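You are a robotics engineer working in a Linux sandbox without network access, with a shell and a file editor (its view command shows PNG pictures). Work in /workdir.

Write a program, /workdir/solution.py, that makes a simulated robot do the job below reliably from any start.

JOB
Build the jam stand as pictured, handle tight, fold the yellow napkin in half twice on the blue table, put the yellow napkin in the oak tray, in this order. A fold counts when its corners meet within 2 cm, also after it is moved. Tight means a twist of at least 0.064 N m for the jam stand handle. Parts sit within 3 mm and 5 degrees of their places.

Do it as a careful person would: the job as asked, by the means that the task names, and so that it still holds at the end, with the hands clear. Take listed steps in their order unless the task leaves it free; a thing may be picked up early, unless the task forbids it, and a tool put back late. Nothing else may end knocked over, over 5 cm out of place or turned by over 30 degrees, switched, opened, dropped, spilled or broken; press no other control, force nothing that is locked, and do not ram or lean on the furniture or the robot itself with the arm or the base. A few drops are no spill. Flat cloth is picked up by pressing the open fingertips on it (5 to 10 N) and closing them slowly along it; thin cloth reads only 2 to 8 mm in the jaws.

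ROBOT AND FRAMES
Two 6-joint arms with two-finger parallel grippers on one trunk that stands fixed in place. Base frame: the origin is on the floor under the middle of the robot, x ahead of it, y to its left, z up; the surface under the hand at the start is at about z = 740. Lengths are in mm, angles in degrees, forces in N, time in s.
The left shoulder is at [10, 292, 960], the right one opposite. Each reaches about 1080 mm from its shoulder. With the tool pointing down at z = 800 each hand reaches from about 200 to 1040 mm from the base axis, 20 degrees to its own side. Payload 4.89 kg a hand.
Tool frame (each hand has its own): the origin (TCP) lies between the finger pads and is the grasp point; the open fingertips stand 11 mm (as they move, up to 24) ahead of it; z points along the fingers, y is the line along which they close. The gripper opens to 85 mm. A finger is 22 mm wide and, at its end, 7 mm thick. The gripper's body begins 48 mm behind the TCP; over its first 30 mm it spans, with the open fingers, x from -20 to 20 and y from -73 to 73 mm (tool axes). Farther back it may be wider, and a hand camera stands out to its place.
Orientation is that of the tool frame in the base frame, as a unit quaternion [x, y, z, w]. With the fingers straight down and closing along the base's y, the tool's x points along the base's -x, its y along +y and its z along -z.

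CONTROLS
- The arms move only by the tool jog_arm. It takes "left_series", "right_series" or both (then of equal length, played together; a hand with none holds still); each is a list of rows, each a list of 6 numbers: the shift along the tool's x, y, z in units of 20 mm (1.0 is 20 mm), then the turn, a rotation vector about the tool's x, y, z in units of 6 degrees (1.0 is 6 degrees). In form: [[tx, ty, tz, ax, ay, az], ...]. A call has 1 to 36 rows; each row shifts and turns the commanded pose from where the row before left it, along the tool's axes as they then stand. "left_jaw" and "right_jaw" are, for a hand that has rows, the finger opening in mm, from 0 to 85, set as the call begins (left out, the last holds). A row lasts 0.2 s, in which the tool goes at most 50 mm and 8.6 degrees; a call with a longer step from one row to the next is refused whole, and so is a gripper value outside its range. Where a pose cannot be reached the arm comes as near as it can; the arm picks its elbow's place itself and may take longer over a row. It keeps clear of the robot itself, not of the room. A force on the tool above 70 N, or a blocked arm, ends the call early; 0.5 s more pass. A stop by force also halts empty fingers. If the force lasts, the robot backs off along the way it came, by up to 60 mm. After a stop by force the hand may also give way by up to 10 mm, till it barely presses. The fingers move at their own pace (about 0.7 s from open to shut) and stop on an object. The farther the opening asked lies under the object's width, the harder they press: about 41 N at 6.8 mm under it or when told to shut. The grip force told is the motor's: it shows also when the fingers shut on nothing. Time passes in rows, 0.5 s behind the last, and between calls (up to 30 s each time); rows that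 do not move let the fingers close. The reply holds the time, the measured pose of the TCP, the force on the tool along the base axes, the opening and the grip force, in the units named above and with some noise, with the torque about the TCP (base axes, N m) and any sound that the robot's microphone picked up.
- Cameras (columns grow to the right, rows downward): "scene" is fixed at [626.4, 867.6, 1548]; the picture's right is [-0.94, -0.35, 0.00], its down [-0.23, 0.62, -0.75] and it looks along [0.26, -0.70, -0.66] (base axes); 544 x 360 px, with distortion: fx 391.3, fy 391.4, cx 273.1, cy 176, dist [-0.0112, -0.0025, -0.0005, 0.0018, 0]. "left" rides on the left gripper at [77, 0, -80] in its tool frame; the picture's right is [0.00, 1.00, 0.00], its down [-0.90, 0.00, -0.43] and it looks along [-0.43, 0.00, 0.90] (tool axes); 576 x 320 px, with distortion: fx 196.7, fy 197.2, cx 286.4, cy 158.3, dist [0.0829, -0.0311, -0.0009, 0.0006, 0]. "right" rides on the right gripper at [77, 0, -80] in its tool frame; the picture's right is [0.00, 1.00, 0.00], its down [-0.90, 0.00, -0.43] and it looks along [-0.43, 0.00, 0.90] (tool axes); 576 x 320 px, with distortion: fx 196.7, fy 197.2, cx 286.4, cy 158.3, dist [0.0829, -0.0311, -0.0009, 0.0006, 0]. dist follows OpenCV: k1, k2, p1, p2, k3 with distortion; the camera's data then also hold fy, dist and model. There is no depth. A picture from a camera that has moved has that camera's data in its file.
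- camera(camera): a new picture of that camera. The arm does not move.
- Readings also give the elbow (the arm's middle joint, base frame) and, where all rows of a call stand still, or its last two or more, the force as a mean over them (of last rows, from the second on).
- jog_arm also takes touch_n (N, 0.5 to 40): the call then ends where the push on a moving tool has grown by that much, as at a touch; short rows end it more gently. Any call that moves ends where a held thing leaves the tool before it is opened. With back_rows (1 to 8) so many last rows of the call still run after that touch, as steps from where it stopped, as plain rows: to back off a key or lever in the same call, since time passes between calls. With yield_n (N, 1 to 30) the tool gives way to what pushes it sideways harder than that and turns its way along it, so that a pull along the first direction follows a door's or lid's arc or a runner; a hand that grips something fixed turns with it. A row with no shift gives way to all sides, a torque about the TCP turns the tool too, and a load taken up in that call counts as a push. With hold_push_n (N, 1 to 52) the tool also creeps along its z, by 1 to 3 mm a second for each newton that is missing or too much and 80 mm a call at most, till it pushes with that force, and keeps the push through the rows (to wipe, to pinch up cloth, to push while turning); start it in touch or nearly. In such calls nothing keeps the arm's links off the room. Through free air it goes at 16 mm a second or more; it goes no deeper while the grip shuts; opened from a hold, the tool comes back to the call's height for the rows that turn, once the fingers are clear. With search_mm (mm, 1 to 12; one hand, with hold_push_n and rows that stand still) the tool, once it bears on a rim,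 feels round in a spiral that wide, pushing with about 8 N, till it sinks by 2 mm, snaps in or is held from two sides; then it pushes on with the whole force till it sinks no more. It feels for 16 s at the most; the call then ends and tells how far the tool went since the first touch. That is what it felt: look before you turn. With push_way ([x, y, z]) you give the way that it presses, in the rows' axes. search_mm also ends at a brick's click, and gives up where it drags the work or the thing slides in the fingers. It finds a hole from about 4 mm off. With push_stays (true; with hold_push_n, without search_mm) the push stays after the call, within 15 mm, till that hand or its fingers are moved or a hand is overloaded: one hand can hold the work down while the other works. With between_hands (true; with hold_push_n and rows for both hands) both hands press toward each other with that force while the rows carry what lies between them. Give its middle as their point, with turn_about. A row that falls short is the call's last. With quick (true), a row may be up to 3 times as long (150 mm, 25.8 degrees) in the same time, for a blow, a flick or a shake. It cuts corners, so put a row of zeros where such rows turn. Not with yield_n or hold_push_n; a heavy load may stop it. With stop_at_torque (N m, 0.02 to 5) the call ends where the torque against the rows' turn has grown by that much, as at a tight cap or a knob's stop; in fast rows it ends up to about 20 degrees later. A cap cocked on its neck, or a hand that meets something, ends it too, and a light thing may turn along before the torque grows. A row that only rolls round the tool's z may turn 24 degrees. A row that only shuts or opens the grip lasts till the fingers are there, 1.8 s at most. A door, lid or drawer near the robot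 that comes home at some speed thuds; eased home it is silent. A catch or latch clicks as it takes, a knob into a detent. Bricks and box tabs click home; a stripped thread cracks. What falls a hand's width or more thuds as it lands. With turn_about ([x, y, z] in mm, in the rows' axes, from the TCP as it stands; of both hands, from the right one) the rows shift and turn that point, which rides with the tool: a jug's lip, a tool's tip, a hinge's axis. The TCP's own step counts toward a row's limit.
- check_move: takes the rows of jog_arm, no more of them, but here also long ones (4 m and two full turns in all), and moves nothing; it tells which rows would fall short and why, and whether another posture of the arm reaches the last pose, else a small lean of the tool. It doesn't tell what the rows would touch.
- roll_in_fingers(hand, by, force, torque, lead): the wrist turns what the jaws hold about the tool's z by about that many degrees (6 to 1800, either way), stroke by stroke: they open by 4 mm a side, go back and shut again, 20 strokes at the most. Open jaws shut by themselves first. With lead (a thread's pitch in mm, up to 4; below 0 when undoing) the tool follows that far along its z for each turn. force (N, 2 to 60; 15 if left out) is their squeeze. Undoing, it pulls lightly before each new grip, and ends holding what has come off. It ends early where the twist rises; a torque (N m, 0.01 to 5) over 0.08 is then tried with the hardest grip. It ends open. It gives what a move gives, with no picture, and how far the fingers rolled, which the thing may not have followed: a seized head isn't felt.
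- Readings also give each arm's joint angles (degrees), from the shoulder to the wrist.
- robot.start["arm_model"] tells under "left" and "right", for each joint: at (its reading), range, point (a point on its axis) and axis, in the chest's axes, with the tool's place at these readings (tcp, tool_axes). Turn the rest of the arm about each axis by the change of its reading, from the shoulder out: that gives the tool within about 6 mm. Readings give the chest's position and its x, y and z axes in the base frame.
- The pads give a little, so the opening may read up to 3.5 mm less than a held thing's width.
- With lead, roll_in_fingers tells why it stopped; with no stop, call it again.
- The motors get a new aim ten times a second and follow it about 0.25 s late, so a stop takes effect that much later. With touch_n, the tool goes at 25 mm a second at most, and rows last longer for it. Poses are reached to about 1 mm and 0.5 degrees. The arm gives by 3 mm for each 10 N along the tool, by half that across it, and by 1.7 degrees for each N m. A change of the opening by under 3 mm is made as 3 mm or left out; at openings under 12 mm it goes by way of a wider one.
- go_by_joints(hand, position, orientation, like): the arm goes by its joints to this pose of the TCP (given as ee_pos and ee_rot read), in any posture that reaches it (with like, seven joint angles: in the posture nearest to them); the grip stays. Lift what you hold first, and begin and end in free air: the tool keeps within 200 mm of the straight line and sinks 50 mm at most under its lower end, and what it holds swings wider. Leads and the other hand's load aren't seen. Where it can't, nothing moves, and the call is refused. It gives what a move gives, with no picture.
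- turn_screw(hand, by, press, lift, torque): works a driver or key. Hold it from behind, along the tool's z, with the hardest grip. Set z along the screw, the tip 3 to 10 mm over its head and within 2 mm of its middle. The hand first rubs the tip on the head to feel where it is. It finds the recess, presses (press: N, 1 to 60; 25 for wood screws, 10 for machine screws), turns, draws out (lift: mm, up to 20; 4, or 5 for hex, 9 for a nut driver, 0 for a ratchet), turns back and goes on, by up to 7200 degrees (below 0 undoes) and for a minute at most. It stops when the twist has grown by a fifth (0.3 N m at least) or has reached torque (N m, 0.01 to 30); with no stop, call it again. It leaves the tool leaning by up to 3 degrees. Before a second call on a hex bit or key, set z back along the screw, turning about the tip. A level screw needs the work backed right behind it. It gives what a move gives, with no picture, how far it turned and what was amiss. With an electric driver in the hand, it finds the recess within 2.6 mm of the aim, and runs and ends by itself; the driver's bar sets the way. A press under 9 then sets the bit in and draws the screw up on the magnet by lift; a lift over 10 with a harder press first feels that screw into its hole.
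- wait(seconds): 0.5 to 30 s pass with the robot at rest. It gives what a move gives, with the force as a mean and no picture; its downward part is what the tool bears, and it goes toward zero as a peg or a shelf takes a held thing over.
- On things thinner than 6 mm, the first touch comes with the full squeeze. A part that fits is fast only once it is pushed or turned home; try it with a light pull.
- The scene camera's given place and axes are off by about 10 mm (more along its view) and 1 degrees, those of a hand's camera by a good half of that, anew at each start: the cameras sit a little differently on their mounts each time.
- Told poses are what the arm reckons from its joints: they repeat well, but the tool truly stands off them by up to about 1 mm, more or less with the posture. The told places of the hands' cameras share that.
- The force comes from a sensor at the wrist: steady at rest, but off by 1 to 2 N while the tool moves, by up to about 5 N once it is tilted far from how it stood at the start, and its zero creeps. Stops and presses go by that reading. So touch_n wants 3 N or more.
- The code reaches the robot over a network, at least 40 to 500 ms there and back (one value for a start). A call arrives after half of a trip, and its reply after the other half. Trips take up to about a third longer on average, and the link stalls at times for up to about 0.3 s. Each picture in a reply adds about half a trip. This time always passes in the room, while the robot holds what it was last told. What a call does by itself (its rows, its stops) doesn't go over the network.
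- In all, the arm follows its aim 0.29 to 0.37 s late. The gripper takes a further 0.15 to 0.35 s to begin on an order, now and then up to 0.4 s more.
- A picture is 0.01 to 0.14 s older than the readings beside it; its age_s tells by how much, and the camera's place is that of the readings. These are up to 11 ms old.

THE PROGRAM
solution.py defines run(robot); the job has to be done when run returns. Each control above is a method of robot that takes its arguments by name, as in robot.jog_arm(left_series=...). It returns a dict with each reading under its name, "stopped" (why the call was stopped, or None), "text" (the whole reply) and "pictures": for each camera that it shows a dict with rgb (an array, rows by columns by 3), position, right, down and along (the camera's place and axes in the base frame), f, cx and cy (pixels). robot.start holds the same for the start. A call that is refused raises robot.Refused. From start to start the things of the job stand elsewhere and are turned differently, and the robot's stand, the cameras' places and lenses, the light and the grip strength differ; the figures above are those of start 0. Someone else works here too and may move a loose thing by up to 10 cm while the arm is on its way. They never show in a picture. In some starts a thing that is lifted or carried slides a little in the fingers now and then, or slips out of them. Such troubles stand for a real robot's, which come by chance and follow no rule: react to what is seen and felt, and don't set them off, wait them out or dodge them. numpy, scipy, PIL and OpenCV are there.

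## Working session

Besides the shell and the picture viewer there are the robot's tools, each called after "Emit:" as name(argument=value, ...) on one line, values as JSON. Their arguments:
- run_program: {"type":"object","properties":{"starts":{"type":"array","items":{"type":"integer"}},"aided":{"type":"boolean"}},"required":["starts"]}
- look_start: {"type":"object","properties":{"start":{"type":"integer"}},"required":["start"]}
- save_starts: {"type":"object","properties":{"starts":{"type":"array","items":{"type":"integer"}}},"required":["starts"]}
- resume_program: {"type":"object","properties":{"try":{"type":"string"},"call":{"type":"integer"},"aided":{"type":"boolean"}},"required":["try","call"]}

Start 0 reads:
time_s: 0.0
left_ee_pos: [554.7, 82.4, 1066.0]
left_ee_rot: [0.0, 1.0, 0.0, 0.0]
left_force: [0.0, 0.0, 0.0]
left_torque: [0.0, 0.0, 0.0]
left_width: 85.2
left_gripper_force: 0.0
left_joint angles: [21.4, 13.2, 0.0, 86.4, 99.7, 90.0, 21.4]
left_elbow: [148.1, 378.1, 1374.0]
right_ee_pos: [588.2, -394.5, 1080.0]
right_ee_rot: [0.0, 1.0, -0.001, -0.001]
right_force: [0.0, 0.0, 0.0]
right_torque: [0.0, 0.0, 0.0]
right_width: 85.2
right_gripper_force: 0.1
right_joint angles: [-11.9, 3.4, 0.0, 95.7, 99.1, 90.1, -11.9]
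right_elbow: [86.2, -418.0, 1383.9]
chest position: [-0.1, 0.1, 960.1]
chest axes: [[1.0, 0.0, 0.0], [0.0, 1.0, 0.0], [0.0, 0.0, 1.0]]
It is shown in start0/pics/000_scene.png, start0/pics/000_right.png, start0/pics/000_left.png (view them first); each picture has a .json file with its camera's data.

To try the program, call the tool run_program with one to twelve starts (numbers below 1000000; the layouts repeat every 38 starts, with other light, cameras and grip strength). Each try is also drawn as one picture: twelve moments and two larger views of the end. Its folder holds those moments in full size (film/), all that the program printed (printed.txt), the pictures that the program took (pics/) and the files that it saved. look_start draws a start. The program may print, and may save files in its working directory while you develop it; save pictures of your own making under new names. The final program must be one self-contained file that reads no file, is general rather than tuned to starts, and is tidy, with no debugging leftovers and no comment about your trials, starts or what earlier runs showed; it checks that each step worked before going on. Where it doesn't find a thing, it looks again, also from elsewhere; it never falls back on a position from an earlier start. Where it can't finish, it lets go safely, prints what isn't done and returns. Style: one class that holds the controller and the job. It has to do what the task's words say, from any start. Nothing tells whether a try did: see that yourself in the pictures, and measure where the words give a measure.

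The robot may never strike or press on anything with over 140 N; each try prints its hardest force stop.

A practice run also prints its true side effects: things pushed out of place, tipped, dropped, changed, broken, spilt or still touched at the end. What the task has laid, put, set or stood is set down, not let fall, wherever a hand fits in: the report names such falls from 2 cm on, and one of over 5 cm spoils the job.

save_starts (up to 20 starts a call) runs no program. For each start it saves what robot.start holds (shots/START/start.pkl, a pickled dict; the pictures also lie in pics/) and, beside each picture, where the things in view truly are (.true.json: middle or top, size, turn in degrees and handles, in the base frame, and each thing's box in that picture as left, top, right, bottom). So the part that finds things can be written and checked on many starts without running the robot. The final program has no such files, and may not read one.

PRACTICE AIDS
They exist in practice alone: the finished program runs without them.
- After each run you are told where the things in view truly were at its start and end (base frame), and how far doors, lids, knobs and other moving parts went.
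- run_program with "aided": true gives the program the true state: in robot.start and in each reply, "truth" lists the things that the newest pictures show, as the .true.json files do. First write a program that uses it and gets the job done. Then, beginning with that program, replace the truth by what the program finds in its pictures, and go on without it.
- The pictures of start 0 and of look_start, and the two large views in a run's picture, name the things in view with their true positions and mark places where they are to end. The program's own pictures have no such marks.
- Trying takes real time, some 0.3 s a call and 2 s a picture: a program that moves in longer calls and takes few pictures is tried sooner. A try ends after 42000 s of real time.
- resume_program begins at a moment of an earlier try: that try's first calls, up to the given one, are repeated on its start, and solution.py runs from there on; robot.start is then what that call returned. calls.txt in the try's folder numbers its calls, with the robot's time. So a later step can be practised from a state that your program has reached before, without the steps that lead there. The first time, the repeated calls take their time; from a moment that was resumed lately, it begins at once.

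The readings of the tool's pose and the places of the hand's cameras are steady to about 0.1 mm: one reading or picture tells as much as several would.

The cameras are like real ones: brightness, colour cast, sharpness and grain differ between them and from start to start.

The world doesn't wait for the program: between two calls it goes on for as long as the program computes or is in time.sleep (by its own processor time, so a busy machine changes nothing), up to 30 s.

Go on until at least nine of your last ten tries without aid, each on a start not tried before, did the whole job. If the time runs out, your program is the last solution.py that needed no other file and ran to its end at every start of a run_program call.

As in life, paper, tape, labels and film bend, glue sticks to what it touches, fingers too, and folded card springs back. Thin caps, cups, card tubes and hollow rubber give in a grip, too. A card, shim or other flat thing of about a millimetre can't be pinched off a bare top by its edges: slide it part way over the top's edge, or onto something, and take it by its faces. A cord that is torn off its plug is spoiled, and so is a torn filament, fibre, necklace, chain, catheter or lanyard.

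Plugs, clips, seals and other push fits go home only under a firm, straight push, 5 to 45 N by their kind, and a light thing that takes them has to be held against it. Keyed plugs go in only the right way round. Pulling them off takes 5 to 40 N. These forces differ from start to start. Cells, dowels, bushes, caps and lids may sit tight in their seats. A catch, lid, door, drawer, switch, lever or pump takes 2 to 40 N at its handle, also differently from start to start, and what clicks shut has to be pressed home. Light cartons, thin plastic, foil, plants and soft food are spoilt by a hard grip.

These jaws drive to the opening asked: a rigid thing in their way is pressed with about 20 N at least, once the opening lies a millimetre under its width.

```bash
cd /workdir && ls -laR . | head -50 && nproc && free -g && python3 -c "import cv2, scipy, numpy; print(cv2.__version__, scipy.__version__, numpy.__version__)"; python3 --version; pip list 2>/dev/null
```

```text
.:
total 16
drwxr-xr-x  4 agent agent 4096 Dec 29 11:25 .
drwxr-xr-x 22 root  root  4096 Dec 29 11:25 ..
drwxr-xr-x  2 agent agent 4096 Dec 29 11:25 pics
drwxr-xr-x  3 agent agent 4096 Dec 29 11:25 start0

./pics:
total 8
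drwxr-xr-x 2 agent agent 4096 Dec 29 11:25 .
drwxr-xr-x 4 agent agent 4096 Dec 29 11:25 ..

./start0:
total 12
drwxr-xr-x 3 agent agent 4096 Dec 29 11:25 .
drwxr-xr-x 4 agent agent 4096 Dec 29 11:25 ..
drwxr-xr-x 2 agent agent 4096 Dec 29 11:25 pics

./start0/pics:
total 796
drwxr-xr-x 2 agent agent   4096 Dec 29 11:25 .
drwxr-xr-x 3 agent agent   4096 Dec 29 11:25 ..
-rw-r--r-- 1 agent agent    267 Jan  1  1970 000_left.json
-rw-r--r-- 1 agent agent 238736 Jan  1  1970 000_left.png
-rw-r--r-- 1 agent agent    275 Jan  1  1970 000_right.json
-rw-r--r-- 1 agent agent 231417 Jan  1  1970 000_right.png
-rw-r--r-- 1 agent agent    273 Jan  1  1970 000_scene.json
-rw-r--r-- 1 agent agent 318895 Jan  1  1970 000_scene.png
2
               total        used        free      shared  buff/cache   available
Mem:               3           0           3           0           0           3
Swap:              0           0           0
4.12.0 1.16.1 2.3.5
Python 3.13.15
```

View /workdir/start0/pics/000_scene.png

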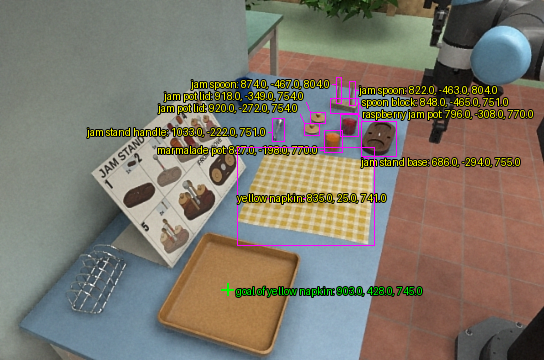

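View /workdir/start0/pics/000_right.png

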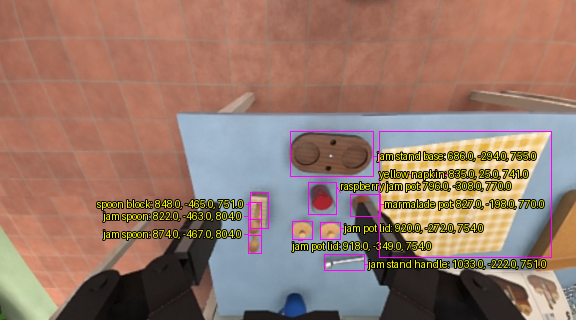

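View /workdir/start0/pics/000_left.png

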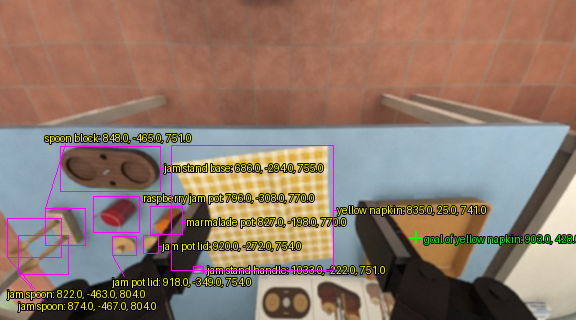

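Emit:
save_starts(starts=[0,1,2,3,4,5,6,7,8,9,10,11,12,13,14,15,16,17,18,19])

```text
shots/0: start.pkl, pics/000_scene.true.json, pics/000_right.true.json, pics/000_left.true.json
shots/1: start.pkl, pics/000_scene.true.json, pics/000_right.true.json, pics/000_left.true.json
shots/2: start.pkl, pics/000_scene.true.json, pics/000_right.true.json, pics/000_left.true.json
shots/3: start.pkl, pics/000_scene.true.json, pics/000_right.true.json, pics/000_left.true.json
shots/4: start.pkl, pics/000_scene.true.json, pics/000_right.true.json, pics/000_left.true.json
shots/5: start.pkl, pics/000_scene.true.json, pics/000_right.true.json, pics/000_left.true.json
shots/6: start.pkl, pics/000_scene.true.json, pics/000_right.true.json, pics/000_left.true.json
shots/7: start.pkl, pics/000_scene.true.json, pics/000_right.true.json, pics/000_left.true.json
shots/8: start.pkl, pics/000_scene.true.json, pics/000_right.true.json, pics/000_left.true.json
shots/9: start.pkl, pics/000_scene.true.json, pics/000_right.true.json, pics/000_left.true.json
shots/10: start.pkl, pics/000_scene.true.json, pics/000_right.true.json, pics/000_left.true.json
shots/11: start.pkl, pics/000_scene.true.json, pics/000_right.true.json, pics/000_left.true.json
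shots/12: start.pkl, pics/000_scene.true.json, pics/000_right.true.json, pics/000_left.true.json
shots/13: start.pkl, pics/000_scene.true.json, pics/000_right.true.json, pics/000_left.true.json
shots/14: start.pkl, pics/000_scene.true.json, pics/000_right.true.json, pics/000_left.true.json
shots/15: start.pkl, pics/000_scene.true.json, pics/000_right.true.json, pics/000_left.true.json
shots/16: start.pkl, pics/000_scene.true.json, pics/000_right.true.json, pics/000_left.true.json
shots/17: start.pkl, pics/000_scene.true.json, pics/000_right.true.json, pics/000_left.true.json
shots/18: start.pkl, pics/000_scene.true.json, pics/000_right.true.json, pics/000_left.true.json
shots/19: start.pkl, pics/000_scene.true.json, pics/000_right.true.json, pics/000_left.true.json
```

```bash
cd /workdir && cat start0/pics/*.json; pip list 2>/dev/null; python3 -m pip list 2>/dev/null
```

```text
{"position": [476.8, 81.8, 1145.7], "right": [-0.0009, 1.0, -0.0005], "down": [0.902, 0.001, 0.4319], "along": [0.4319, -0.0, -0.902], "f": 196.7, "cx": 286.4, "cy": 158.3, "fy": 197.2, "dist": [0.0829, -0.0311, -0.0009, 0.0006, 0], "model": "radial", "age_s": 0.039}{"position": [512.3, -394.0, 1159.9], "right": [-0.0014, 1.0, -0.0019], "down": [0.9026, 0.0021, 0.4306], "along": [0.4306, -0.0011, -0.9026], "f": 196.7, "cx": 286.4, "cy": 158.3, "fy": 197.2, "dist": [0.0829, -0.0311, -0.0009, 0.0006, 0], "model": "radial", "age_s": 0.048}{"position": [626.4, 867.6, 1548.0], "right": [-0.9373, -0.3486, 0.0], "down": [-0.231, 0.621, -0.749], "along": [0.2611, -0.702, -0.6626], "f": 391.3, "cx": 273.1, "cy": 176.0, "fy": 391.4, "dist": [-0.0112, -0.0025, -0.0005, 0.0018, 0], "model": "radial", "age_s": 0.045}
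```

```bash
cd /workdir && ls shots/0 shots/0/pics && cat shots/0/pics/000_scene.true.json && python3 -c "
import pickle
d=pickle.load(open('shots/0/start.pkl','rb'))
for k,v in d.items():
    if k=='pictures':
        for c,p in v.items(): print(c,{a:(b if a!='rgb' else b.shape) for a,b in p.items()})
    else: print(k,':',v)
"
```

```text
shots/0:
pics
start.pkl

shots/0/pics:
000_left.json
000_left.png
000_left.true.json
000_right.json
000_right.png
000_right.true.json
000_scene.json
000_scene.png
000_scene.true.json
{"time_s": 0.0, "things": [{"name": "jam stand base", "centre": [686.0, -294.0, 755.0], "size": [186.0, 94.0, 31.0], "yaw": -94.0, "tilt": 0, "foot_top_z": [740.0, 771.0], "box": [361, 121, 396, 156]}, {"name": "marmalade pot", "centre": [827.0, -198.0, 770.0], "size": [56.0, 56.0, 60.0], "yaw": -97.0, "tilt": 0, "foot_top_z": [740.0, 800.0], "box": [324, 130, 342, 152]}, {"name": "jam pot lid", "centre": [920.0, -272.0, 754.0], "size": [56.0, 56.0, 29.0], "yaw": -82.0, "tilt": 0, "foot_top_z": [740.0, 769.0], "box": [304, 123, 319, 135]}, {"name": "raspberry jam pot", "centre": [796.0, -308.0, 770.0], "size": [56.0, 56.0, 60.0], "yaw": -99.0, "tilt": 0, "foot_top_z": [740.0, 800.0], "box": [340, 114, 358, 136]}, {"name": "jam pot lid", "centre": [918.0, -349.0, 754.0], "size": [56.0, 56.0, 29.0], "yaw": -91.0, "tilt": 0, "foot_top_z": [740.0, 769.0], "box": [310, 112, 325, 123]}, {"name": "jam spoon", "centre": [822.0, -463.0, 804.0], "size": [25.0, 12.0, 116.0], "yaw": -94.0, "tilt": 0, "foot_top_z": [746.0, 862.0], "box": [349, 81, 355, 105]}, {"name": "jam spoon", "centre": [874.0, -467.0, 804.0], "size": [25.0, 12.0, 116.0], "yaw": -94.0, "tilt": 0, "foot_top_z": [746.0, 862.0], "box": [336, 77, 341, 103]}, {"name": "jam stand handle", "centre": [1033.0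, -222.0, 751.0], "size": [28.0, 28.0, 116.0], "yaw": -166.0, "tilt": 87, "foot_top_z": [728.0, 774.0], "box": [272, 118, 284, 141]}, {"name": "yellow napkin", "centre": [835.0, 25.0, 741.0], "corners": [[991.0, 221.0, 741.0], [637.0, 177.0, 741.0], [679.0, -172.0, 741.0], [1034.0, -129.0, 741.0]], "top_z": 751.0, "own_corners": [[637.0, 177.0, 741.0], [679.0, -172.0, 741.0], [1034.0, -129.0, 741.0], [991.0, 221.0, 741.0]], "lies_open": 0.99, "box": [237, 147, 374, 245]}, {"name": "blue table", "top": [960.0, 20.0, 740.0], "size": [1290.0, 710.0], "yaw": -90.0}, {"name": "napkin tray", "top": [903.0, 428.0, 745.0], "size": [240.0, 240.0], "yaw": -87.0}, {"name": "spoon block", "centre": [848.0, -465.0, 751.0], "size": [40.0, 100.0, 22.0], "yaw": -94.0, "tilt": 0, "foot_top_z": [740.0, 762.0], "box": [330, 98, 358, 113]}]}stopped : None
text : time_s: 0.0
left_ee_pos: [554.7, 82.4, 1066.0]
left_ee_rot: [0.0, 1.0, 0.0, 0.0]
left_force: [0.0, 0.0, 0.0]
left_torque: [0.0, 0.0, 0.0]
left_width: 85.2
left_gripper_force: 0.0
left_joint angles: [21.4, 13.2, 0.0, 86.4, 99.7, 90.0, 21.4]
left_elbow: [148.1, 378.1, 1374.0]
right_ee_pos: [588.2, -394.5, 1080.0]
right_ee_rot: [0.0, 1.0, -0.001, -0.001]
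right_force: [0.0, 0.0, 0.0]
right_torque: [0.0, 0.0, 0.0]
right_width: 85.2
right_gripper_force: 0.1
right_joint angles: [-11.9, 3.4, 0.0, 95.7, 99.1, 90.1, -11.9]
right_elbow: [86.2, -418.0, 1383.9]
chest position: [-0.1, 0.1, 960.1]
chest axes: [[1.0, 0.0, 0.0], [0.0, 1.0, 0.0], [0.0, 0.0, 1.0]]
time_s : 0.0
left_ee_pos : [554.7, 82.4, 1066.0]
left_ee_rot : [0.0, 1.0, 0.0, 0.0]
left_force : [0.0, 0.0, 0.0]
left_torque : [0.0, 0.0, 0.0]
left_width : 85.2
left_gripper_force : 0.0
left_joint angles : [21.4, 13.2, 0.0, 86.4, 99.7, 90.0, 21.4]
left_elbow : [148.1, 378.1, 1374.0]
right_ee_pos : [588.2, -394.5, 1080.0]
right_ee_rot : [0.0, 1.0, -0.001, -0.001]
right_force : [0.0, 0.0, 0.0]
right_torque : [0.0, 0.0, 0.0]
right_width : 85.2
right_gripper_force : 0.1
right_joint angles : [-11.9, 3.4, 0.0, 95.7, 99.1, 90.1, -11.9]
right_elbow : [86.2, -418.0, 1383.9]
chest position : [-0.1, 0.1, 960.1]
chest axes : [[1.0, 0.0, 0.0], [0.0, 1.0, 0.0], [0.0, 0.0, 1.0]]
scene {'position': array([ 626.4,  867.6, 1548. ]), 'right': array([-0.9373, -0.3486,  0.    ]), 'down': array([-0.231,  0.621, -0.749]), 'along': array([ 0.2611, -0.702 , -0.6626]), 'f': 391.3, 'cx': 273.1, 'cy': 176.0, 'fy': 391.4, 'dist': array([-0.0112, -0.0025, -0.0005,  0.0018,  0.    ]), 'model': 'radial', 'age_s': 0.045, 'rgb': (360, 544, 3)}
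right {'position': array([ 512.3, -394. , 1159.9]), 'right': array([-0.0014,  1.    , -0.0019]), 'down': array([0.9026, 0.0021, 0.4306]), 'along': array([ 0.4306, -0.0011, -0.9026]), 'f': 196.7, 'cx': 286.4, 'cy': 158.3, 'fy': 197.2, 'dist': array([ 0.0829, -0.0311, -0.0009,  0.0006,  0.    ]), 'model': 'radial', 'age_s': 0.048, 'rgb': (320, 576, 3)}
left {'position': array([ 476.8,   81.8, 1145.7]), 'right': array([-9.e-04,  1.e+00, -5.e-04]), 'down': array([0.902 , 0.001 , 0.4319]), 'along': array([ 0.4319, -0.    , -0.902 ]), 'f': 196.7, 'cx': 286.4, 'cy': 158.3, 'fy': 197.2, 'dist': array([ 0.0829, -0.0311, -0.0009,  0.0006,  0.    ]), 'model': 'radial', 'age_s': 0.039, 'rgb': (320, 576, 3)}
arm_model : {'left': {'at': [21.37, 13.2, 0.0, 86.44, 99.65, 89.97, 21.4], 'range': [[-170.0, 170.0], [-95.0, 112.0], [0.0, 0.0], [2.0, 164.0], [-66.0, 273.0], [-170.0, 170.0], [-175.0, 175.0]], 'point': [[60.0, 420.0, 0.0], [9.7, 291.5, 0.0], [9.7, 291.5, 0.0], [147.8, 378.1, 413.8], [507.7, 237.3, 348.1], [461.4, 119.0, 348.1], [554.6, 82.5, 248.2]], 'axis': [[0.0, 0.0, -1.0], [0.3644, 0.9312, 0.0], [0.0, 0.0, 0.0], [0.3644, 0.9312, 0.0], [-0.3644, -0.9312, 0.0], [0.9312, -0.3644, 0.0003], [-0.0001, 0.0006, 1.0]], 'slides': [False, False, False, False, False, False, False], 'tcp': [554.6, 82.4, 106.1], 'tool_axes': [[-1.0, -0.0005, -0.0001], [-0.0005, 1.0, -0.0006], [0.0001, -0.0006, -1.0]]}, 'right': {'at': [-11.85, 3.38, 0.0, 95.73, 99.06, 90.11, -11.89], 'range': [[-170.0, 170.0], [-95.0, 112.0], [0.0, 0.0], [2.0, 164.0], [-66.0, 273.0], [-170.0, 170.0], [-175.0, 175.0]], 'point': [[60.0, -420.0, 0.0], [88.3, -284.9, 0.0], [88.3, -284.9, 0.0], [86.0, -418.3, 424.3], [464.8, -497.8, 362.2], [490.9, -373.5, 362.2], [588.6, -394.2, 262.1]], 'axis': [[0.0, 0.0, 1.0], [0.2054, 0.9787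, 0.0], [0.0, 0.0, 0.0], [0.2054, 0.9787, 0.0], [-0.2054, -0.9787, 0.0], [-0.9787, 0.2054, 0.001], [-0.0014, -0.0018, -1.0]], 'slides': [False, False, False, False, False, False, False], 'tcp': [588.4, -394.5, 120.0], 'tool_axes': [[-1.0, -0.0007, 0.0014], [-0.0007, 1.0, -0.0018], [-0.0014, -0.0018, -1.0]]}}
```

Emit:
save_starts(starts=[20,21,22,23,24,25,26,27,28,29,30,31,32,33,34,35,36,37,38,39])

```text
shots/20: start.pkl, pics/000_scene.true.json, pics/000_right.true.json, pics/000_left.true.json
shots/21: start.pkl, pics/000_scene.true.json, pics/000_right.true.json, pics/000_left.true.json
shots/22: start.pkl, pics/000_scene.true.json, pics/000_right.true.json, pics/000_left.true.json
shots/23: start.pkl, pics/000_scene.true.json, pics/000_right.true.json, pics/000_left.true.json
shots/24: start.pkl, pics/000_scene.true.json, pics/000_right.true.json, pics/000_left.true.json
shots/25: start.pkl, pics/000_scene.true.json, pics/000_right.true.json, pics/000_left.true.json
shots/26: start.pkl, pics/000_scene.true.json, pics/000_right.true.json, pics/000_left.true.json
shots/27: start.pkl, pics/000_scene.true.json, pics/000_right.true.json, pics/000_left.true.json
shots/28: start.pkl, pics/000_scene.true.json, pics/000_right.true.json, pics/000_left.true.json
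shots/29: start.pkl, pics/000_scene.true.json, pics/000_right.true.json, pics/000_left.true.json
shots/30: start.pkl, pics/000_scene.true.json, pics/000_right.true.json, pics/000_left.true.json
shots/31: start.pkl, pics/000_scene.true.json, pics/000_right.true.json, pics/000_left.true.json
shots/32: start.pkl, pics/000_scene.true.json, pics/000_right.true.json, pics/000_left.true.json
shots/33: start.pkl, pics/000_scene.true.json, pics/000_right.true.json, pics/000_left.true.json
shots/34: start.pkl, pics/000_scene.true.json, pics/000_right.true.json, pics/000_left.true.json
shots/35: start.pkl, pics/000_scene.true.json, pics/000_right.true.json, pics/000_left.true.json
shots/36: start.pkl, pics/000_scene.true.json, pics/000_right.true.json, pics/000_left.true.json
shots/37: start.pkl, pics/000_scene.true.json, pics/000_right.true.json, pics/000_left.true.json
shots/38: start.pkl, pics/000_scene.true.json, pics/000_right.true.json, pics/000_left.true.json
shots/39: start.pkl, pics/000_scene.true.json, pics/000_right.true.json, pics/000_left.true.json
```

```bash
cd /workdir && mkdir -p dev view && cat > dev/sheet.py <<'E'
import pickle, numpy as np, cv2, sys
from PIL import Image
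def load(s): return pickle.load(open(f'/workdir/shots/{s}/start.pkl','rb'))
if __name__=='__main__':
    for k in range(5):
        ims=[]
        for s in range(k*9,min(k*9+9,40)):
            im=load(s)['pictures']['scene']['rgb'].copy()
            cv2.putText(im,str(s),(5,25),0,0.9,(255,0,0),2); ims.append(im)
        while len(ims)<9: ims.append(np.zeros_like(ims[0]))
        Image.fromarray(np.vstack([np.hstack(ims[i*3:i*3+3]) for i in range(3)])).save(f'/workdir/view/sheet{k}.png')
E
python3 dev/sheet.py; python3 - <<'E'
import json
for s in range(40):
    T={}
    for c in ['scene','left','right']:
        for i,t in enumerate(json.load(open(f'/workdir/shots/{s}/pics/000_{c}.true.json'))['things']):
            T[(t['name'],tuple(t.get('centre',t.get('top'))))]=t
    print(s,'; '.join(f"{k[0].replace('jam ','')} {[int(x) for x in k[1]]} {t.get('yaw','')}" for k,t in T.items()))
E
```

```text
0 stand base [686, -294, 755] -94.0; marmalade pot [827, -198, 770] -97.0; pot lid [920, -272, 754] -82.0; raspberry pot [796, -308, 770] -99.0; pot lid [918, -349, 754] -91.0; spoon [822, -463, 804] -94.0; spoon [874, -467, 804] -94.0; stand handle [1033, -222, 751] -166.0; yellow napkin [835, 25, 741] ; blue table [960, 20, 740] -90.0; napkin tray [903, 428, 745] -87.0; spoon block [848, -465, 751] -94.0
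1 stand base [704, -285, 755] -93.0; marmalade pot [822, -205, 770] -96.0; pot lid [928, -221, 754] -99.0; raspberry pot [800, -281, 770] -88.0; pot lid [888, -361, 754] -81.0; spoon [851, -464, 804] -98.0; spoon [903, -471, 804] -98.0; stand handle [1040, -272, 751] -144.0; yellow napkin [835, 25, 741] ; blue table [960, 20, 740] -90.0; napkin tray [812, 425, 745] -91.0
2 stand base [679, -274, 755] -85.0; marmalade pot [789, -224, 770] -117.0; pot lid [887, -236, 754] -77.0; raspberry pot [793, -317, 770] -100.0; pot lid [891, -385, 754] -96.0; spoon [757, -424, 804] -90.0; spoon [809, -424, 804] -90.0; stand handle [1080, -227, 751] -142.0; yellow napkin [835, 25, 741] ; blue table [960, 20, 740] -90.0; napkin tray [921, 396, 745] -102.0; oak tray [921, 396, 757] -102.0; spoon block [783, -424, 751] -90.0
3 stand base [684, -273, 755] -89.0; marmalade pot [793, -251, 770] -86.0; pot lid [913, -189, 754] -73.0; raspberry pot [804, -328, 770] -84.0; pot lid [835, -411, 754] -102.0; spoon [703, -433, 804] -91.0; spoon [755, -433, 804] -91.0; stand handle [1019, -276, 751] 164.0; yellow napkin [835, 25, 741] ; blue table [960, 20, 740] -90.0; napkin tray [939, 374, 745] -91.0; spoon block [729, -433, 751] -91.0; oak tray [939, 374, 757] -91.0
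4 stand base [682, -297, 755] -92.0; marmalade pot [806, -239, 770] -96.0; pot lid [882, -289, 754] -87.0; raspberry pot [808, -329, 770] -89.0; pot lid [963, -352, 754] -106.0; spoon [852, -455, 804] -90.0; spoon [904, -455, 804] -90.0; stand handle [955, -234, 751] -169.0; yellow napkin [835, 25, 741] ; blue table [960, 20, 740] -90.0; napkin tray [763, 411, 745] -86.0; spoon block [878, -455, 751] -90.0; oak tray [763, 411, 757] -86.0
5 stand base [687, -299, 755] -86.0; marmalade pot [802, -210, 770] -85.0; pot lid [884, -252, 754] -100.0; raspberry pot [806, -311, 770] -87.0; pot lid [926, -402, 754] -114.0; spoon [739, -436, 804] -93.0; spoon [790, -438, 804] -93.0; stand handle [1002, -214, 751] -139.0; yellow napkin [835, 25, 741] ; blue table [960, 20, 740] -90.0; napkin tray [890, 406, 745] -66.0; spoon block [765, -437, 751] -93.0
6 stand base [672, -300, 755] -87.0; marmalade pot [865, -198, 770] -96.0; pot lid [889, -283, 754] -86.0; raspberry pot [804, -333, 770] -88.0; pot lid [920, -392, 754] -95.0; spoon [791, -435, 804] -95.0; spoon [843, -440, 804] -95.0; stand handle [978, -275, 751] -163.0; yellow napkin [835, 25, 741] ; blue table [960, 20, 740] -90.0; napkin tray [904, 417, 745] -74.0; spoon block [817, -438, 751] -95.0
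7 stand base [695, -276, 755] -92.0; marmalade pot [866, -183, 770] -91.0; pot lid [887, -259, 754] -92.0; raspberry pot [802, -283, 770] -86.0; pot lid [903, -359, 754] -64.0; spoon [720, -414, 804] -99.0; spoon [771, -422, 804] -99.0; stand handle [1006, -234, 751] 177.0; yellow napkin [835, 25, 741] ; blue table [960, 20, 740] -90.0; napkin tray [881, 395, 745] -89.0; spoon block [745, -418, 751] -99.0
8 stand base [673, -339, 755] -94.0; marmalade pot [803, -200, 770] -80.0; pot lid [854, -296, 754] -84.0; raspberry pot [774, -337, 770] -84.0; pot lid [942, -409, 754] -97.0; spoon [779, -446, 804] -89.0; spoon [831, -445, 804] -89.0; stand handle [963, -209, 751] 178.0; yellow napkin [835, 25, 741] ; blue table [960, 20, 740] -90.0; napkin tray [955, 385, 745] -91.0; spoon block [805, -446, 751] -89.0
9 stand base [688, -317, 755] -90.0; marmalade pot [800, -236, 770] -76.0; pot lid [909, -254, 754] -107.0; raspberry pot [785, -315, 770] -88.0; pot lid [960, -398, 754] -76.0; spoon [840, -456, 804] -66.0; spoon [887, -434, 804] -66.0; stand handle [999, -230, 751] 164.0; yellow napkin [835, 25, 741] ; blue table [960, 20, 740] -90.0; napkin tray [879, 431, 745] -68.0; oak tray [879, 431, 757] -68.0
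10 stand base [682, -292, 755] -88.0; marmalade pot [782, -214, 770] -79.0; pot lid [950, -184, 754] -116.0; raspberry pot [799, -340, 770] -79.0; pot lid [893, -285, 754] -55.0; spoon [725, -443, 804] -94.0; spoon [777, -446, 804] -94.0; stand handle [980, -304, 751] 172.0; yellow napkin [835, 25, 741] ; blue table [960, 20, 740] -90.0; napkin tray [856, 398, 745] -106.0; spoon block [751, -445, 751] -94.0
11 stand base [690, -272, 755] -93.0; marmalade pot [802, -249, 770] -91.0; pot lid [879, -261, 754] -98.0; raspberry pot [794, -324, 770] -94.0; pot lid [919, -349, 754] -99.0; spoon [717, -423, 804] -80.0; spoon [768, -414, 804] -80.0; stand handle [952, -220, 751] -175.0; yellow napkin [835, 25, 741] ; blue table [960, 20, 740] -90.0; napkin tray [847, 379, 745] -83.0; spoon block [743, -419, 751] -80.0; oak tray [847, 379, 757] -83.0
12 stand base [687, -274, 755] -83.0; marmalade pot [873, -192, 770] -100.0; pot lid [903, -271, 754] -91.0; raspberry pot [807, -308, 770] -94.0; pot lid [969, -360, 754] -81.0; spoon [740, -436, 804] -104.0; spoon [790, -449, 804] -104.0; stand handle [1005, -213, 751] -174.0; yellow napkin [835, 25, 741] ; blue table [960, 20, 740] -90.0; napkin tray [804, 416, 745] -78.0; spoon block [765, -443, 751] -104.0
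13 stand base [686, -325, 755] -95.0; marmalade pot [821, -199, 770] -99.0; pot lid [911, -228, 754] -121.0; raspberry pot [796, -297, 770] -98.0; pot lid [928, -340, 754] -80.0; spoon [806, -471, 804] -80.0; spoon [857, -462, 804] -80.0; stand handle [1024, -253, 751] 174.0; yellow napkin [835, 25, 741] ; blue table [960, 20, 740] -90.0; napkin tray [826, 414, 745] -84.0; spoon block [832, -467, 751] -80.0
14 stand base [679, -344, 755] -82.0; marmalade pot [793, -217, 770] -98.0; pot lid [948, -251, 754] -58.0; raspberry pot [788, -316, 770] -92.0; pot lid [950, -341, 754] -105.0; spoon [873, -445, 804] -107.0; spoon [922, -460, 804] -107.0; stand handle [1070, -228, 751] -163.0; yellow napkin [835, 25, 741] ; blue table [960, 20, 740] -90.0; napkin tray [941, 431, 745] -82.0
15 stand base [682, -312, 755] -96.0; marmalade pot [802, -239, 770] -105.0; pot lid [896, -269, 754] -99.0; raspberry pot [788, -327, 770] -90.0; pot lid [889, -356, 754] -68.0; spoon [740, -459, 804] -78.0; spoon [791, -448, 804] -78.0; stand handle [1001, -247, 751] -144.0; yellow napkin [835, 25, 741] ; blue table [960, 20, 740] -90.0; napkin tray [900, 374, 745] -95.0; spoon block [766, -453, 751] -78.0
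16 stand base [683, -274, 755] -93.0; marmalade pot [786, -234, 770] -109.0; pot lid [916, -218, 754] -70.0; raspberry pot [796, -322, 770] -83.0; pot lid [918, -398, 754] -77.0; spoon [718, -450, 804] -75.0; spoon [769, -437, 804] -75.0; stand handle [1022, -272, 751] -165.0; yellow napkin [835, 25, 741] ; blue table [960, 20, 740] -90.0; napkin tray [818, 412, 745] -97.0; spoon block [743, -443, 751] -75.0; oak tray [818, 412, 757] -97.0
17 stand base [681, -295, 755] -83.0; marmalade pot [801, -239, 770] -105.0; pot lid [886, -245, 754] -109.0; raspberry pot [789, -332, 770] -89.0; pot lid [891, -327, 754] -93.0; spoon [742, -435, 804] -99.0; spoon [794, -443, 804] -99.0; stand handle [1007, -294, 751] 160.0; yellow napkin [835, 25, 741] ; blue table [960, 20, 740] -90.0; napkin tray [917, 377, 745] -81.0; spoon block [768, -439, 751] -99.0
18 stand base [676, -293, 755] -97.0; marmalade pot [790, -244, 770] -105.0; pot lid [883, -211, 754] -63.0; raspberry pot [783, -337, 770] -78.0; pot lid [874, -348, 754] -112.0; spoon [866, -447, 804] -115.0; spoon [914, -469, 804] -115.0; stand handle [1001, -264, 751] -170.0; yellow napkin [835, 25, 741] ; blue table [960, 20, 740] -90.0; napkin tray [861, 430, 745] -93.0; spoon block [890, -458, 751] -115.0
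19 stand base [685, -310, 755] -93.0; marmalade pot [808, -201, 770] -82.0; pot lid [899, -193, 754] -97.0; raspberry pot [792, -282, 770] -101.0; pot lid [896, -359, 754] -92.0; spoon [768, -445, 804] -90.0; spoon [820, -445, 804] -90.0; stand handle [1000, -255, 751] -169.0; yellow napkin [835, 25, 741] ; blue table [960, 20, 740] -90.0; napkin tray [800, 400, 745] -114.0; spoon block [794, -445, 751] -90.0; oak tray [800, 400, 757] -114.0
20 stand base [674, -304, 755] -84.0; marmalade pot [790, -214, 770] -81.0; pot lid [877, -287, 754] -96.0; raspberry pot [781, -313, 770] -88.0; pot lid [868, -368, 754] -96.0; spoon [824, -443, 804] -107.0; spoon [874, -459, 804] -107.0; stand handle [999, -288, 751] 161.0; yellow napkin [835, 25, 741] ; blue table [960, 20, 740] -90.0; napkin tray [874, 410, 745] -108.0; spoon block [849, -451, 751] -107.0
21 stand base [687, -285, 755] -90.0; marmalade pot [795, -232, 770] -98.0; pot lid [877, -202, 754] -101.0; raspberry pot [801, -328, 770] -104.0; pot lid [891, -363, 754] -89.0; spoon [859, -445, 804] -94.0; spoon [911, -449, 804] -94.0; stand handle [999, -300, 751] -152.0; yellow napkin [835, 25, 741] ; blue table [960, 20, 740] -90.0; napkin tray [861, 433, 745] -93.0; oak tray [861, 433, 757] -93.0
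22 stand base [673, -327, 755] -88.0; marmalade pot [841, -190, 770] -82.0; pot lid [922, -282, 754] -94.0; raspberry pot [784, -272, 770] -84.0; pot lid [929, -372, 754] -78.0; spoon [861, -450, 804] -113.0; spoon [909, -471, 804] -113.0; stand handle [1013, -258, 751] -157.0; yellow napkin [835, 25, 741] ; blue table [960, 20, 740] -90.0; napkin tray [877, 423, 745] -83.0; spoon block [885, -461, 751] -113.0
23 stand base [685, -300, 755] -86.0; marmalade pot [787, -220, 770] -102.0; pot lid [933, -283, 754] -102.0; raspberry pot [799, -309, 770] -100.0; pot lid [878, -363, 754] -97.0; spoon [901, -460, 804] -67.0; spoon [949, -439, 804] -67.0; stand handle [1011, -234, 751] -173.0; yellow napkin [835, 25, 741] ; blue table [960, 20, 740] -90.0; napkin tray [867, 418, 745] -91.0; oak tray [867, 418, 757] -91.0
24 stand base [676, -272, 755] -89.0; marmalade pot [817, -197, 770] -103.0; pot lid [920, -274, 754] -124.0; raspberry pot [780, -317, 770] -84.0; pot lid [947, -402, 754] -105.0; spoon [801, -457, 804] -104.0; spoon [852, -469, 804] -104.0; stand handle [1067, -205, 751] 175.0; yellow napkin [835, 25, 741] ; blue table [960, 20, 740] -90.0; napkin tray [902, 364, 745] -87.0
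25 stand base [688, -285, 755] -86.0; marmalade pot [848, -191, 770] -78.0; pot lid [950, -192, 754] -118.0; raspberry pot [785, -313, 770] -89.0; pot lid [953, -389, 754] -76.0; spoon [760, -450, 804] -67.0; spoon [808, -430, 804] -67.0; stand handle [1042, -276, 751] 175.0; yellow napkin [835, 25, 741] ; blue table [960, 20, 740] -90.0; napkin tray [910, 413, 745] -83.0; spoon block [784, -440, 751] -67.0
26 stand base [701, -286, 755] -88.0; marmalade pot [842, -196, 770] -85.0; pot lid [914, -285, 754] -86.0; raspberry pot [798, -344, 770] -88.0; pot lid [899, -364, 754] -90.0; spoon [783, -450, 804] -83.0; spoon [835, -444, 804] -83.0; stand handle [986, -272, 751] -167.0; yellow napkin [835, 25, 741] ; blue table [960, 20, 740] -90.0; napkin tray [919, 419, 745] -107.0; spoon block [809, -447, 751] -83.0
27 stand base [664, -319, 755] -91.0; marmalade pot [786, -247, 770] -85.0; pot lid [885, -192, 754] -109.0; raspberry pot [789, -335, 770] -77.0; pot lid [880, -304, 754] -95.0; spoon [826, -436, 804] -98.0; spoon [878, -443, 804] -98.0; stand handle [979, -317, 751] -148.0; yellow napkin [835, 25, 741] ; blue table [960, 20, 740] -90.0; napkin tray [932, 404, 745] -89.0; oak tray [932, 404, 757] -89.0
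28 stand base [675, -317, 755] -93.0; marmalade pot [851, -198, 770] -97.0; pot lid [870, -289, 754] -89.0; raspberry pot [773, -346, 770] -88.0; pot lid [949, -334, 754] -87.0; spoon [810, -446, 804] -108.0; spoon [860, -462, 804] -108.0; stand handle [1017, -272, 751] -171.0; yellow napkin [835, 25, 741] ; blue table [960, 20, 740] -90.0; napkin tray [904, 393, 745] -100.0; spoon block [835, -454, 751] -108.0
29 stand base [681, -335, 755] -99.0; marmalade pot [822, -193, 770] -104.0; pot lid [901, -289, 754] -106.0; raspberry pot [806, -305, 770] -93.0; pot lid [938, -411, 754] -113.0; spoon [788, -445, 804] -75.0; spoon [839, -432, 804] -75.0; stand handle [1039, -230, 751] 161.0; yellow napkin [835, 25, 741] ; blue table [960, 20, 740] -90.0; napkin tray [879, 435, 745] -81.0; spoon block [814, -439, 751] -75.0
30 stand base [679, -302, 755] -93.0; marmalade pot [800, -234, 770] -84.0; pot lid [897, -285, 754] -109.0; raspberry pot [803, -331, 770] -84.0; pot lid [951, -395, 754] -92.0; spoon [797, -455, 804] -74.0; spoon [847, -441, 804] -74.0; stand handle [1028, -241, 751] -151.0; yellow napkin [835, 25, 741] ; blue table [960, 20, 740] -90.0; napkin tray [918, 399, 745] -106.0
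31 stand base [682, -317, 755] -95.0; marmalade pot [799, -213, 770] -93.0; pot lid [893, -269, 754] -84.0; raspberry pot [785, -324, 770] -101.0; pot lid [961, -383, 754] -111.0; spoon [866, -470, 804] -82.0; spoon [918, -463, 804] -82.0; stand handle [1032, -249, 751] 152.0; yellow napkin [835, 25, 741] ; blue table [960, 20, 740] -90.0; napkin tray [880, 383, 745] -83.0; oak tray [880, 383, 757] -83.0; spoon block [892, -466, 751] -82.0
32 stand base [697, -280, 755] -86.0; marmalade pot [875, -188, 770] -95.0; pot lid [880, -280, 754] -90.0; raspberry pot [808, -302, 770] -92.0; pot lid [938, -398, 754] -104.0; spoon [738, -450, 804] -91.0; spoon [790, -451, 804] -91.0; stand handle [967, -279, 751] -154.0; yellow napkin [835, 25, 741] ; blue table [960, 20, 740] -90.0; napkin tray [810, 402, 745] -82.0; spoon block [764, -450, 751] -91.0; oak tray [810, 402, 757] -82.0
33 stand base [683, -275, 755] -88.0; marmalade pot [807, -204, 770] -94.0; pot lid [954, -267, 754] -53.0; raspberry pot [794, -284, 770] -83.0; pot lid [928, -368, 754] -88.0; spoon [817, -450, 804] -104.0; spoon [868, -463, 804] -104.0; stand handle [1044, -214, 751] -159.0; yellow napkin [835, 25, 741] ; blue table [960, 20, 740] -90.0; napkin tray [913, 417, 745] -91.0; spoon block [843, -456, 751] -104.0
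34 stand base [699, -288, 755] -89.0; marmalade pot [800, -220, 770] -82.0; pot lid [887, -229, 754] -107.0; raspberry pot [806, -306, 770] -84.0; pot lid [927, -354, 754] -76.0; spoon [877, -440, 804] -113.0; spoon [925, -461, 804] -113.0; stand handle [1027, -271, 751] -166.0; yellow napkin [835, 25, 741] ; blue table [960, 20, 740] -90.0; napkin tray [925, 399, 745] -110.0; spoon block [901, -450, 751] -113.0
35 stand base [688, -279, 755] -98.0; marmalade pot [835, -202, 770] -91.0; pot lid [878, -296, 754] -91.0; raspberry pot [796, -336, 770] -104.0; pot lid [947, -411, 754] -97.0; spoon [823, -434, 804] -93.0; spoon [875, -436, 804] -93.0; stand handle [963, -286, 751] -157.0; yellow napkin [835, 25, 741] ; blue table [960, 20, 740] -90.0; napkin tray [784, 410, 745] -97.0; spoon block [849, -435, 751] -93.0
36 stand base [684, -318, 755] -97.0; marmalade pot [845, -193, 770] -108.0; pot lid [897, -279, 754] -101.0; raspberry pot [798, -321, 770] -93.0; pot lid [949, -380, 754] -113.0; spoon [794, -466, 804] -76.0; spoon [844, -453, 804] -76.0; stand handle [1023, -217, 751] -159.0; yellow napkin [835, 25, 741] ; blue table [960, 20, 740] -90.0; napkin tray [809, 433, 745] -75.0; spoon block [819, -460, 751] -76.0; oak tray [809, 433, 757] -75.0
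37 stand base [703, -277, 755] -94.0; marmalade pot [821, -201, 770] -101.0; pot lid [880, -280, 754] -90.0; raspberry pot [806, -314, 770] -84.0; pot lid [897, -394, 754] -96.0; spoon [745, -425, 804] -93.0; spoon [797, -428, 804] -93.0; stand handle [989, -311, 751] 168.0; yellow napkin [835, 25, 741] ; blue table [960, 20, 740] -90.0; napkin tray [825, 438, 745] -109.0; oak tray [825, 438, 757] -109.0
38 stand base [686, -294, 755] -94.0; marmalade pot [827, -198, 770] -97.0; pot lid [920, -272, 754] -82.0; raspberry pot [796, -308, 770] -99.0; pot lid [918, -349, 754] -91.0; spoon [822, -463, 804] -94.0; spoon [874, -467, 804] -94.0; stand handle [1033, -222, 751] -166.0; yellow napkin [835, 25, 741] ; blue table [960, 20, 740] -90.0; napkin tray [903, 428, 745] -87.0; spoon block [848, -465, 751] -94.0
39 stand base [704, -285, 755] -93.0; marmalade pot [822, -205, 770] -96.0; pot lid [928, -221, 754] -99.0; raspberry pot [800, -281, 770] -88.0; pot lid [888, -361, 754] -81.0; spoon [851, -464, 804] -98.0; spoon [903, -471, 804] -98.0; stand handle [1040, -272, 751] -144.0; yellow napkin [835, 25, 741] ; blue table [960, 20, 740] -90.0; napkin tray [812, 425, 745] -91.0
```

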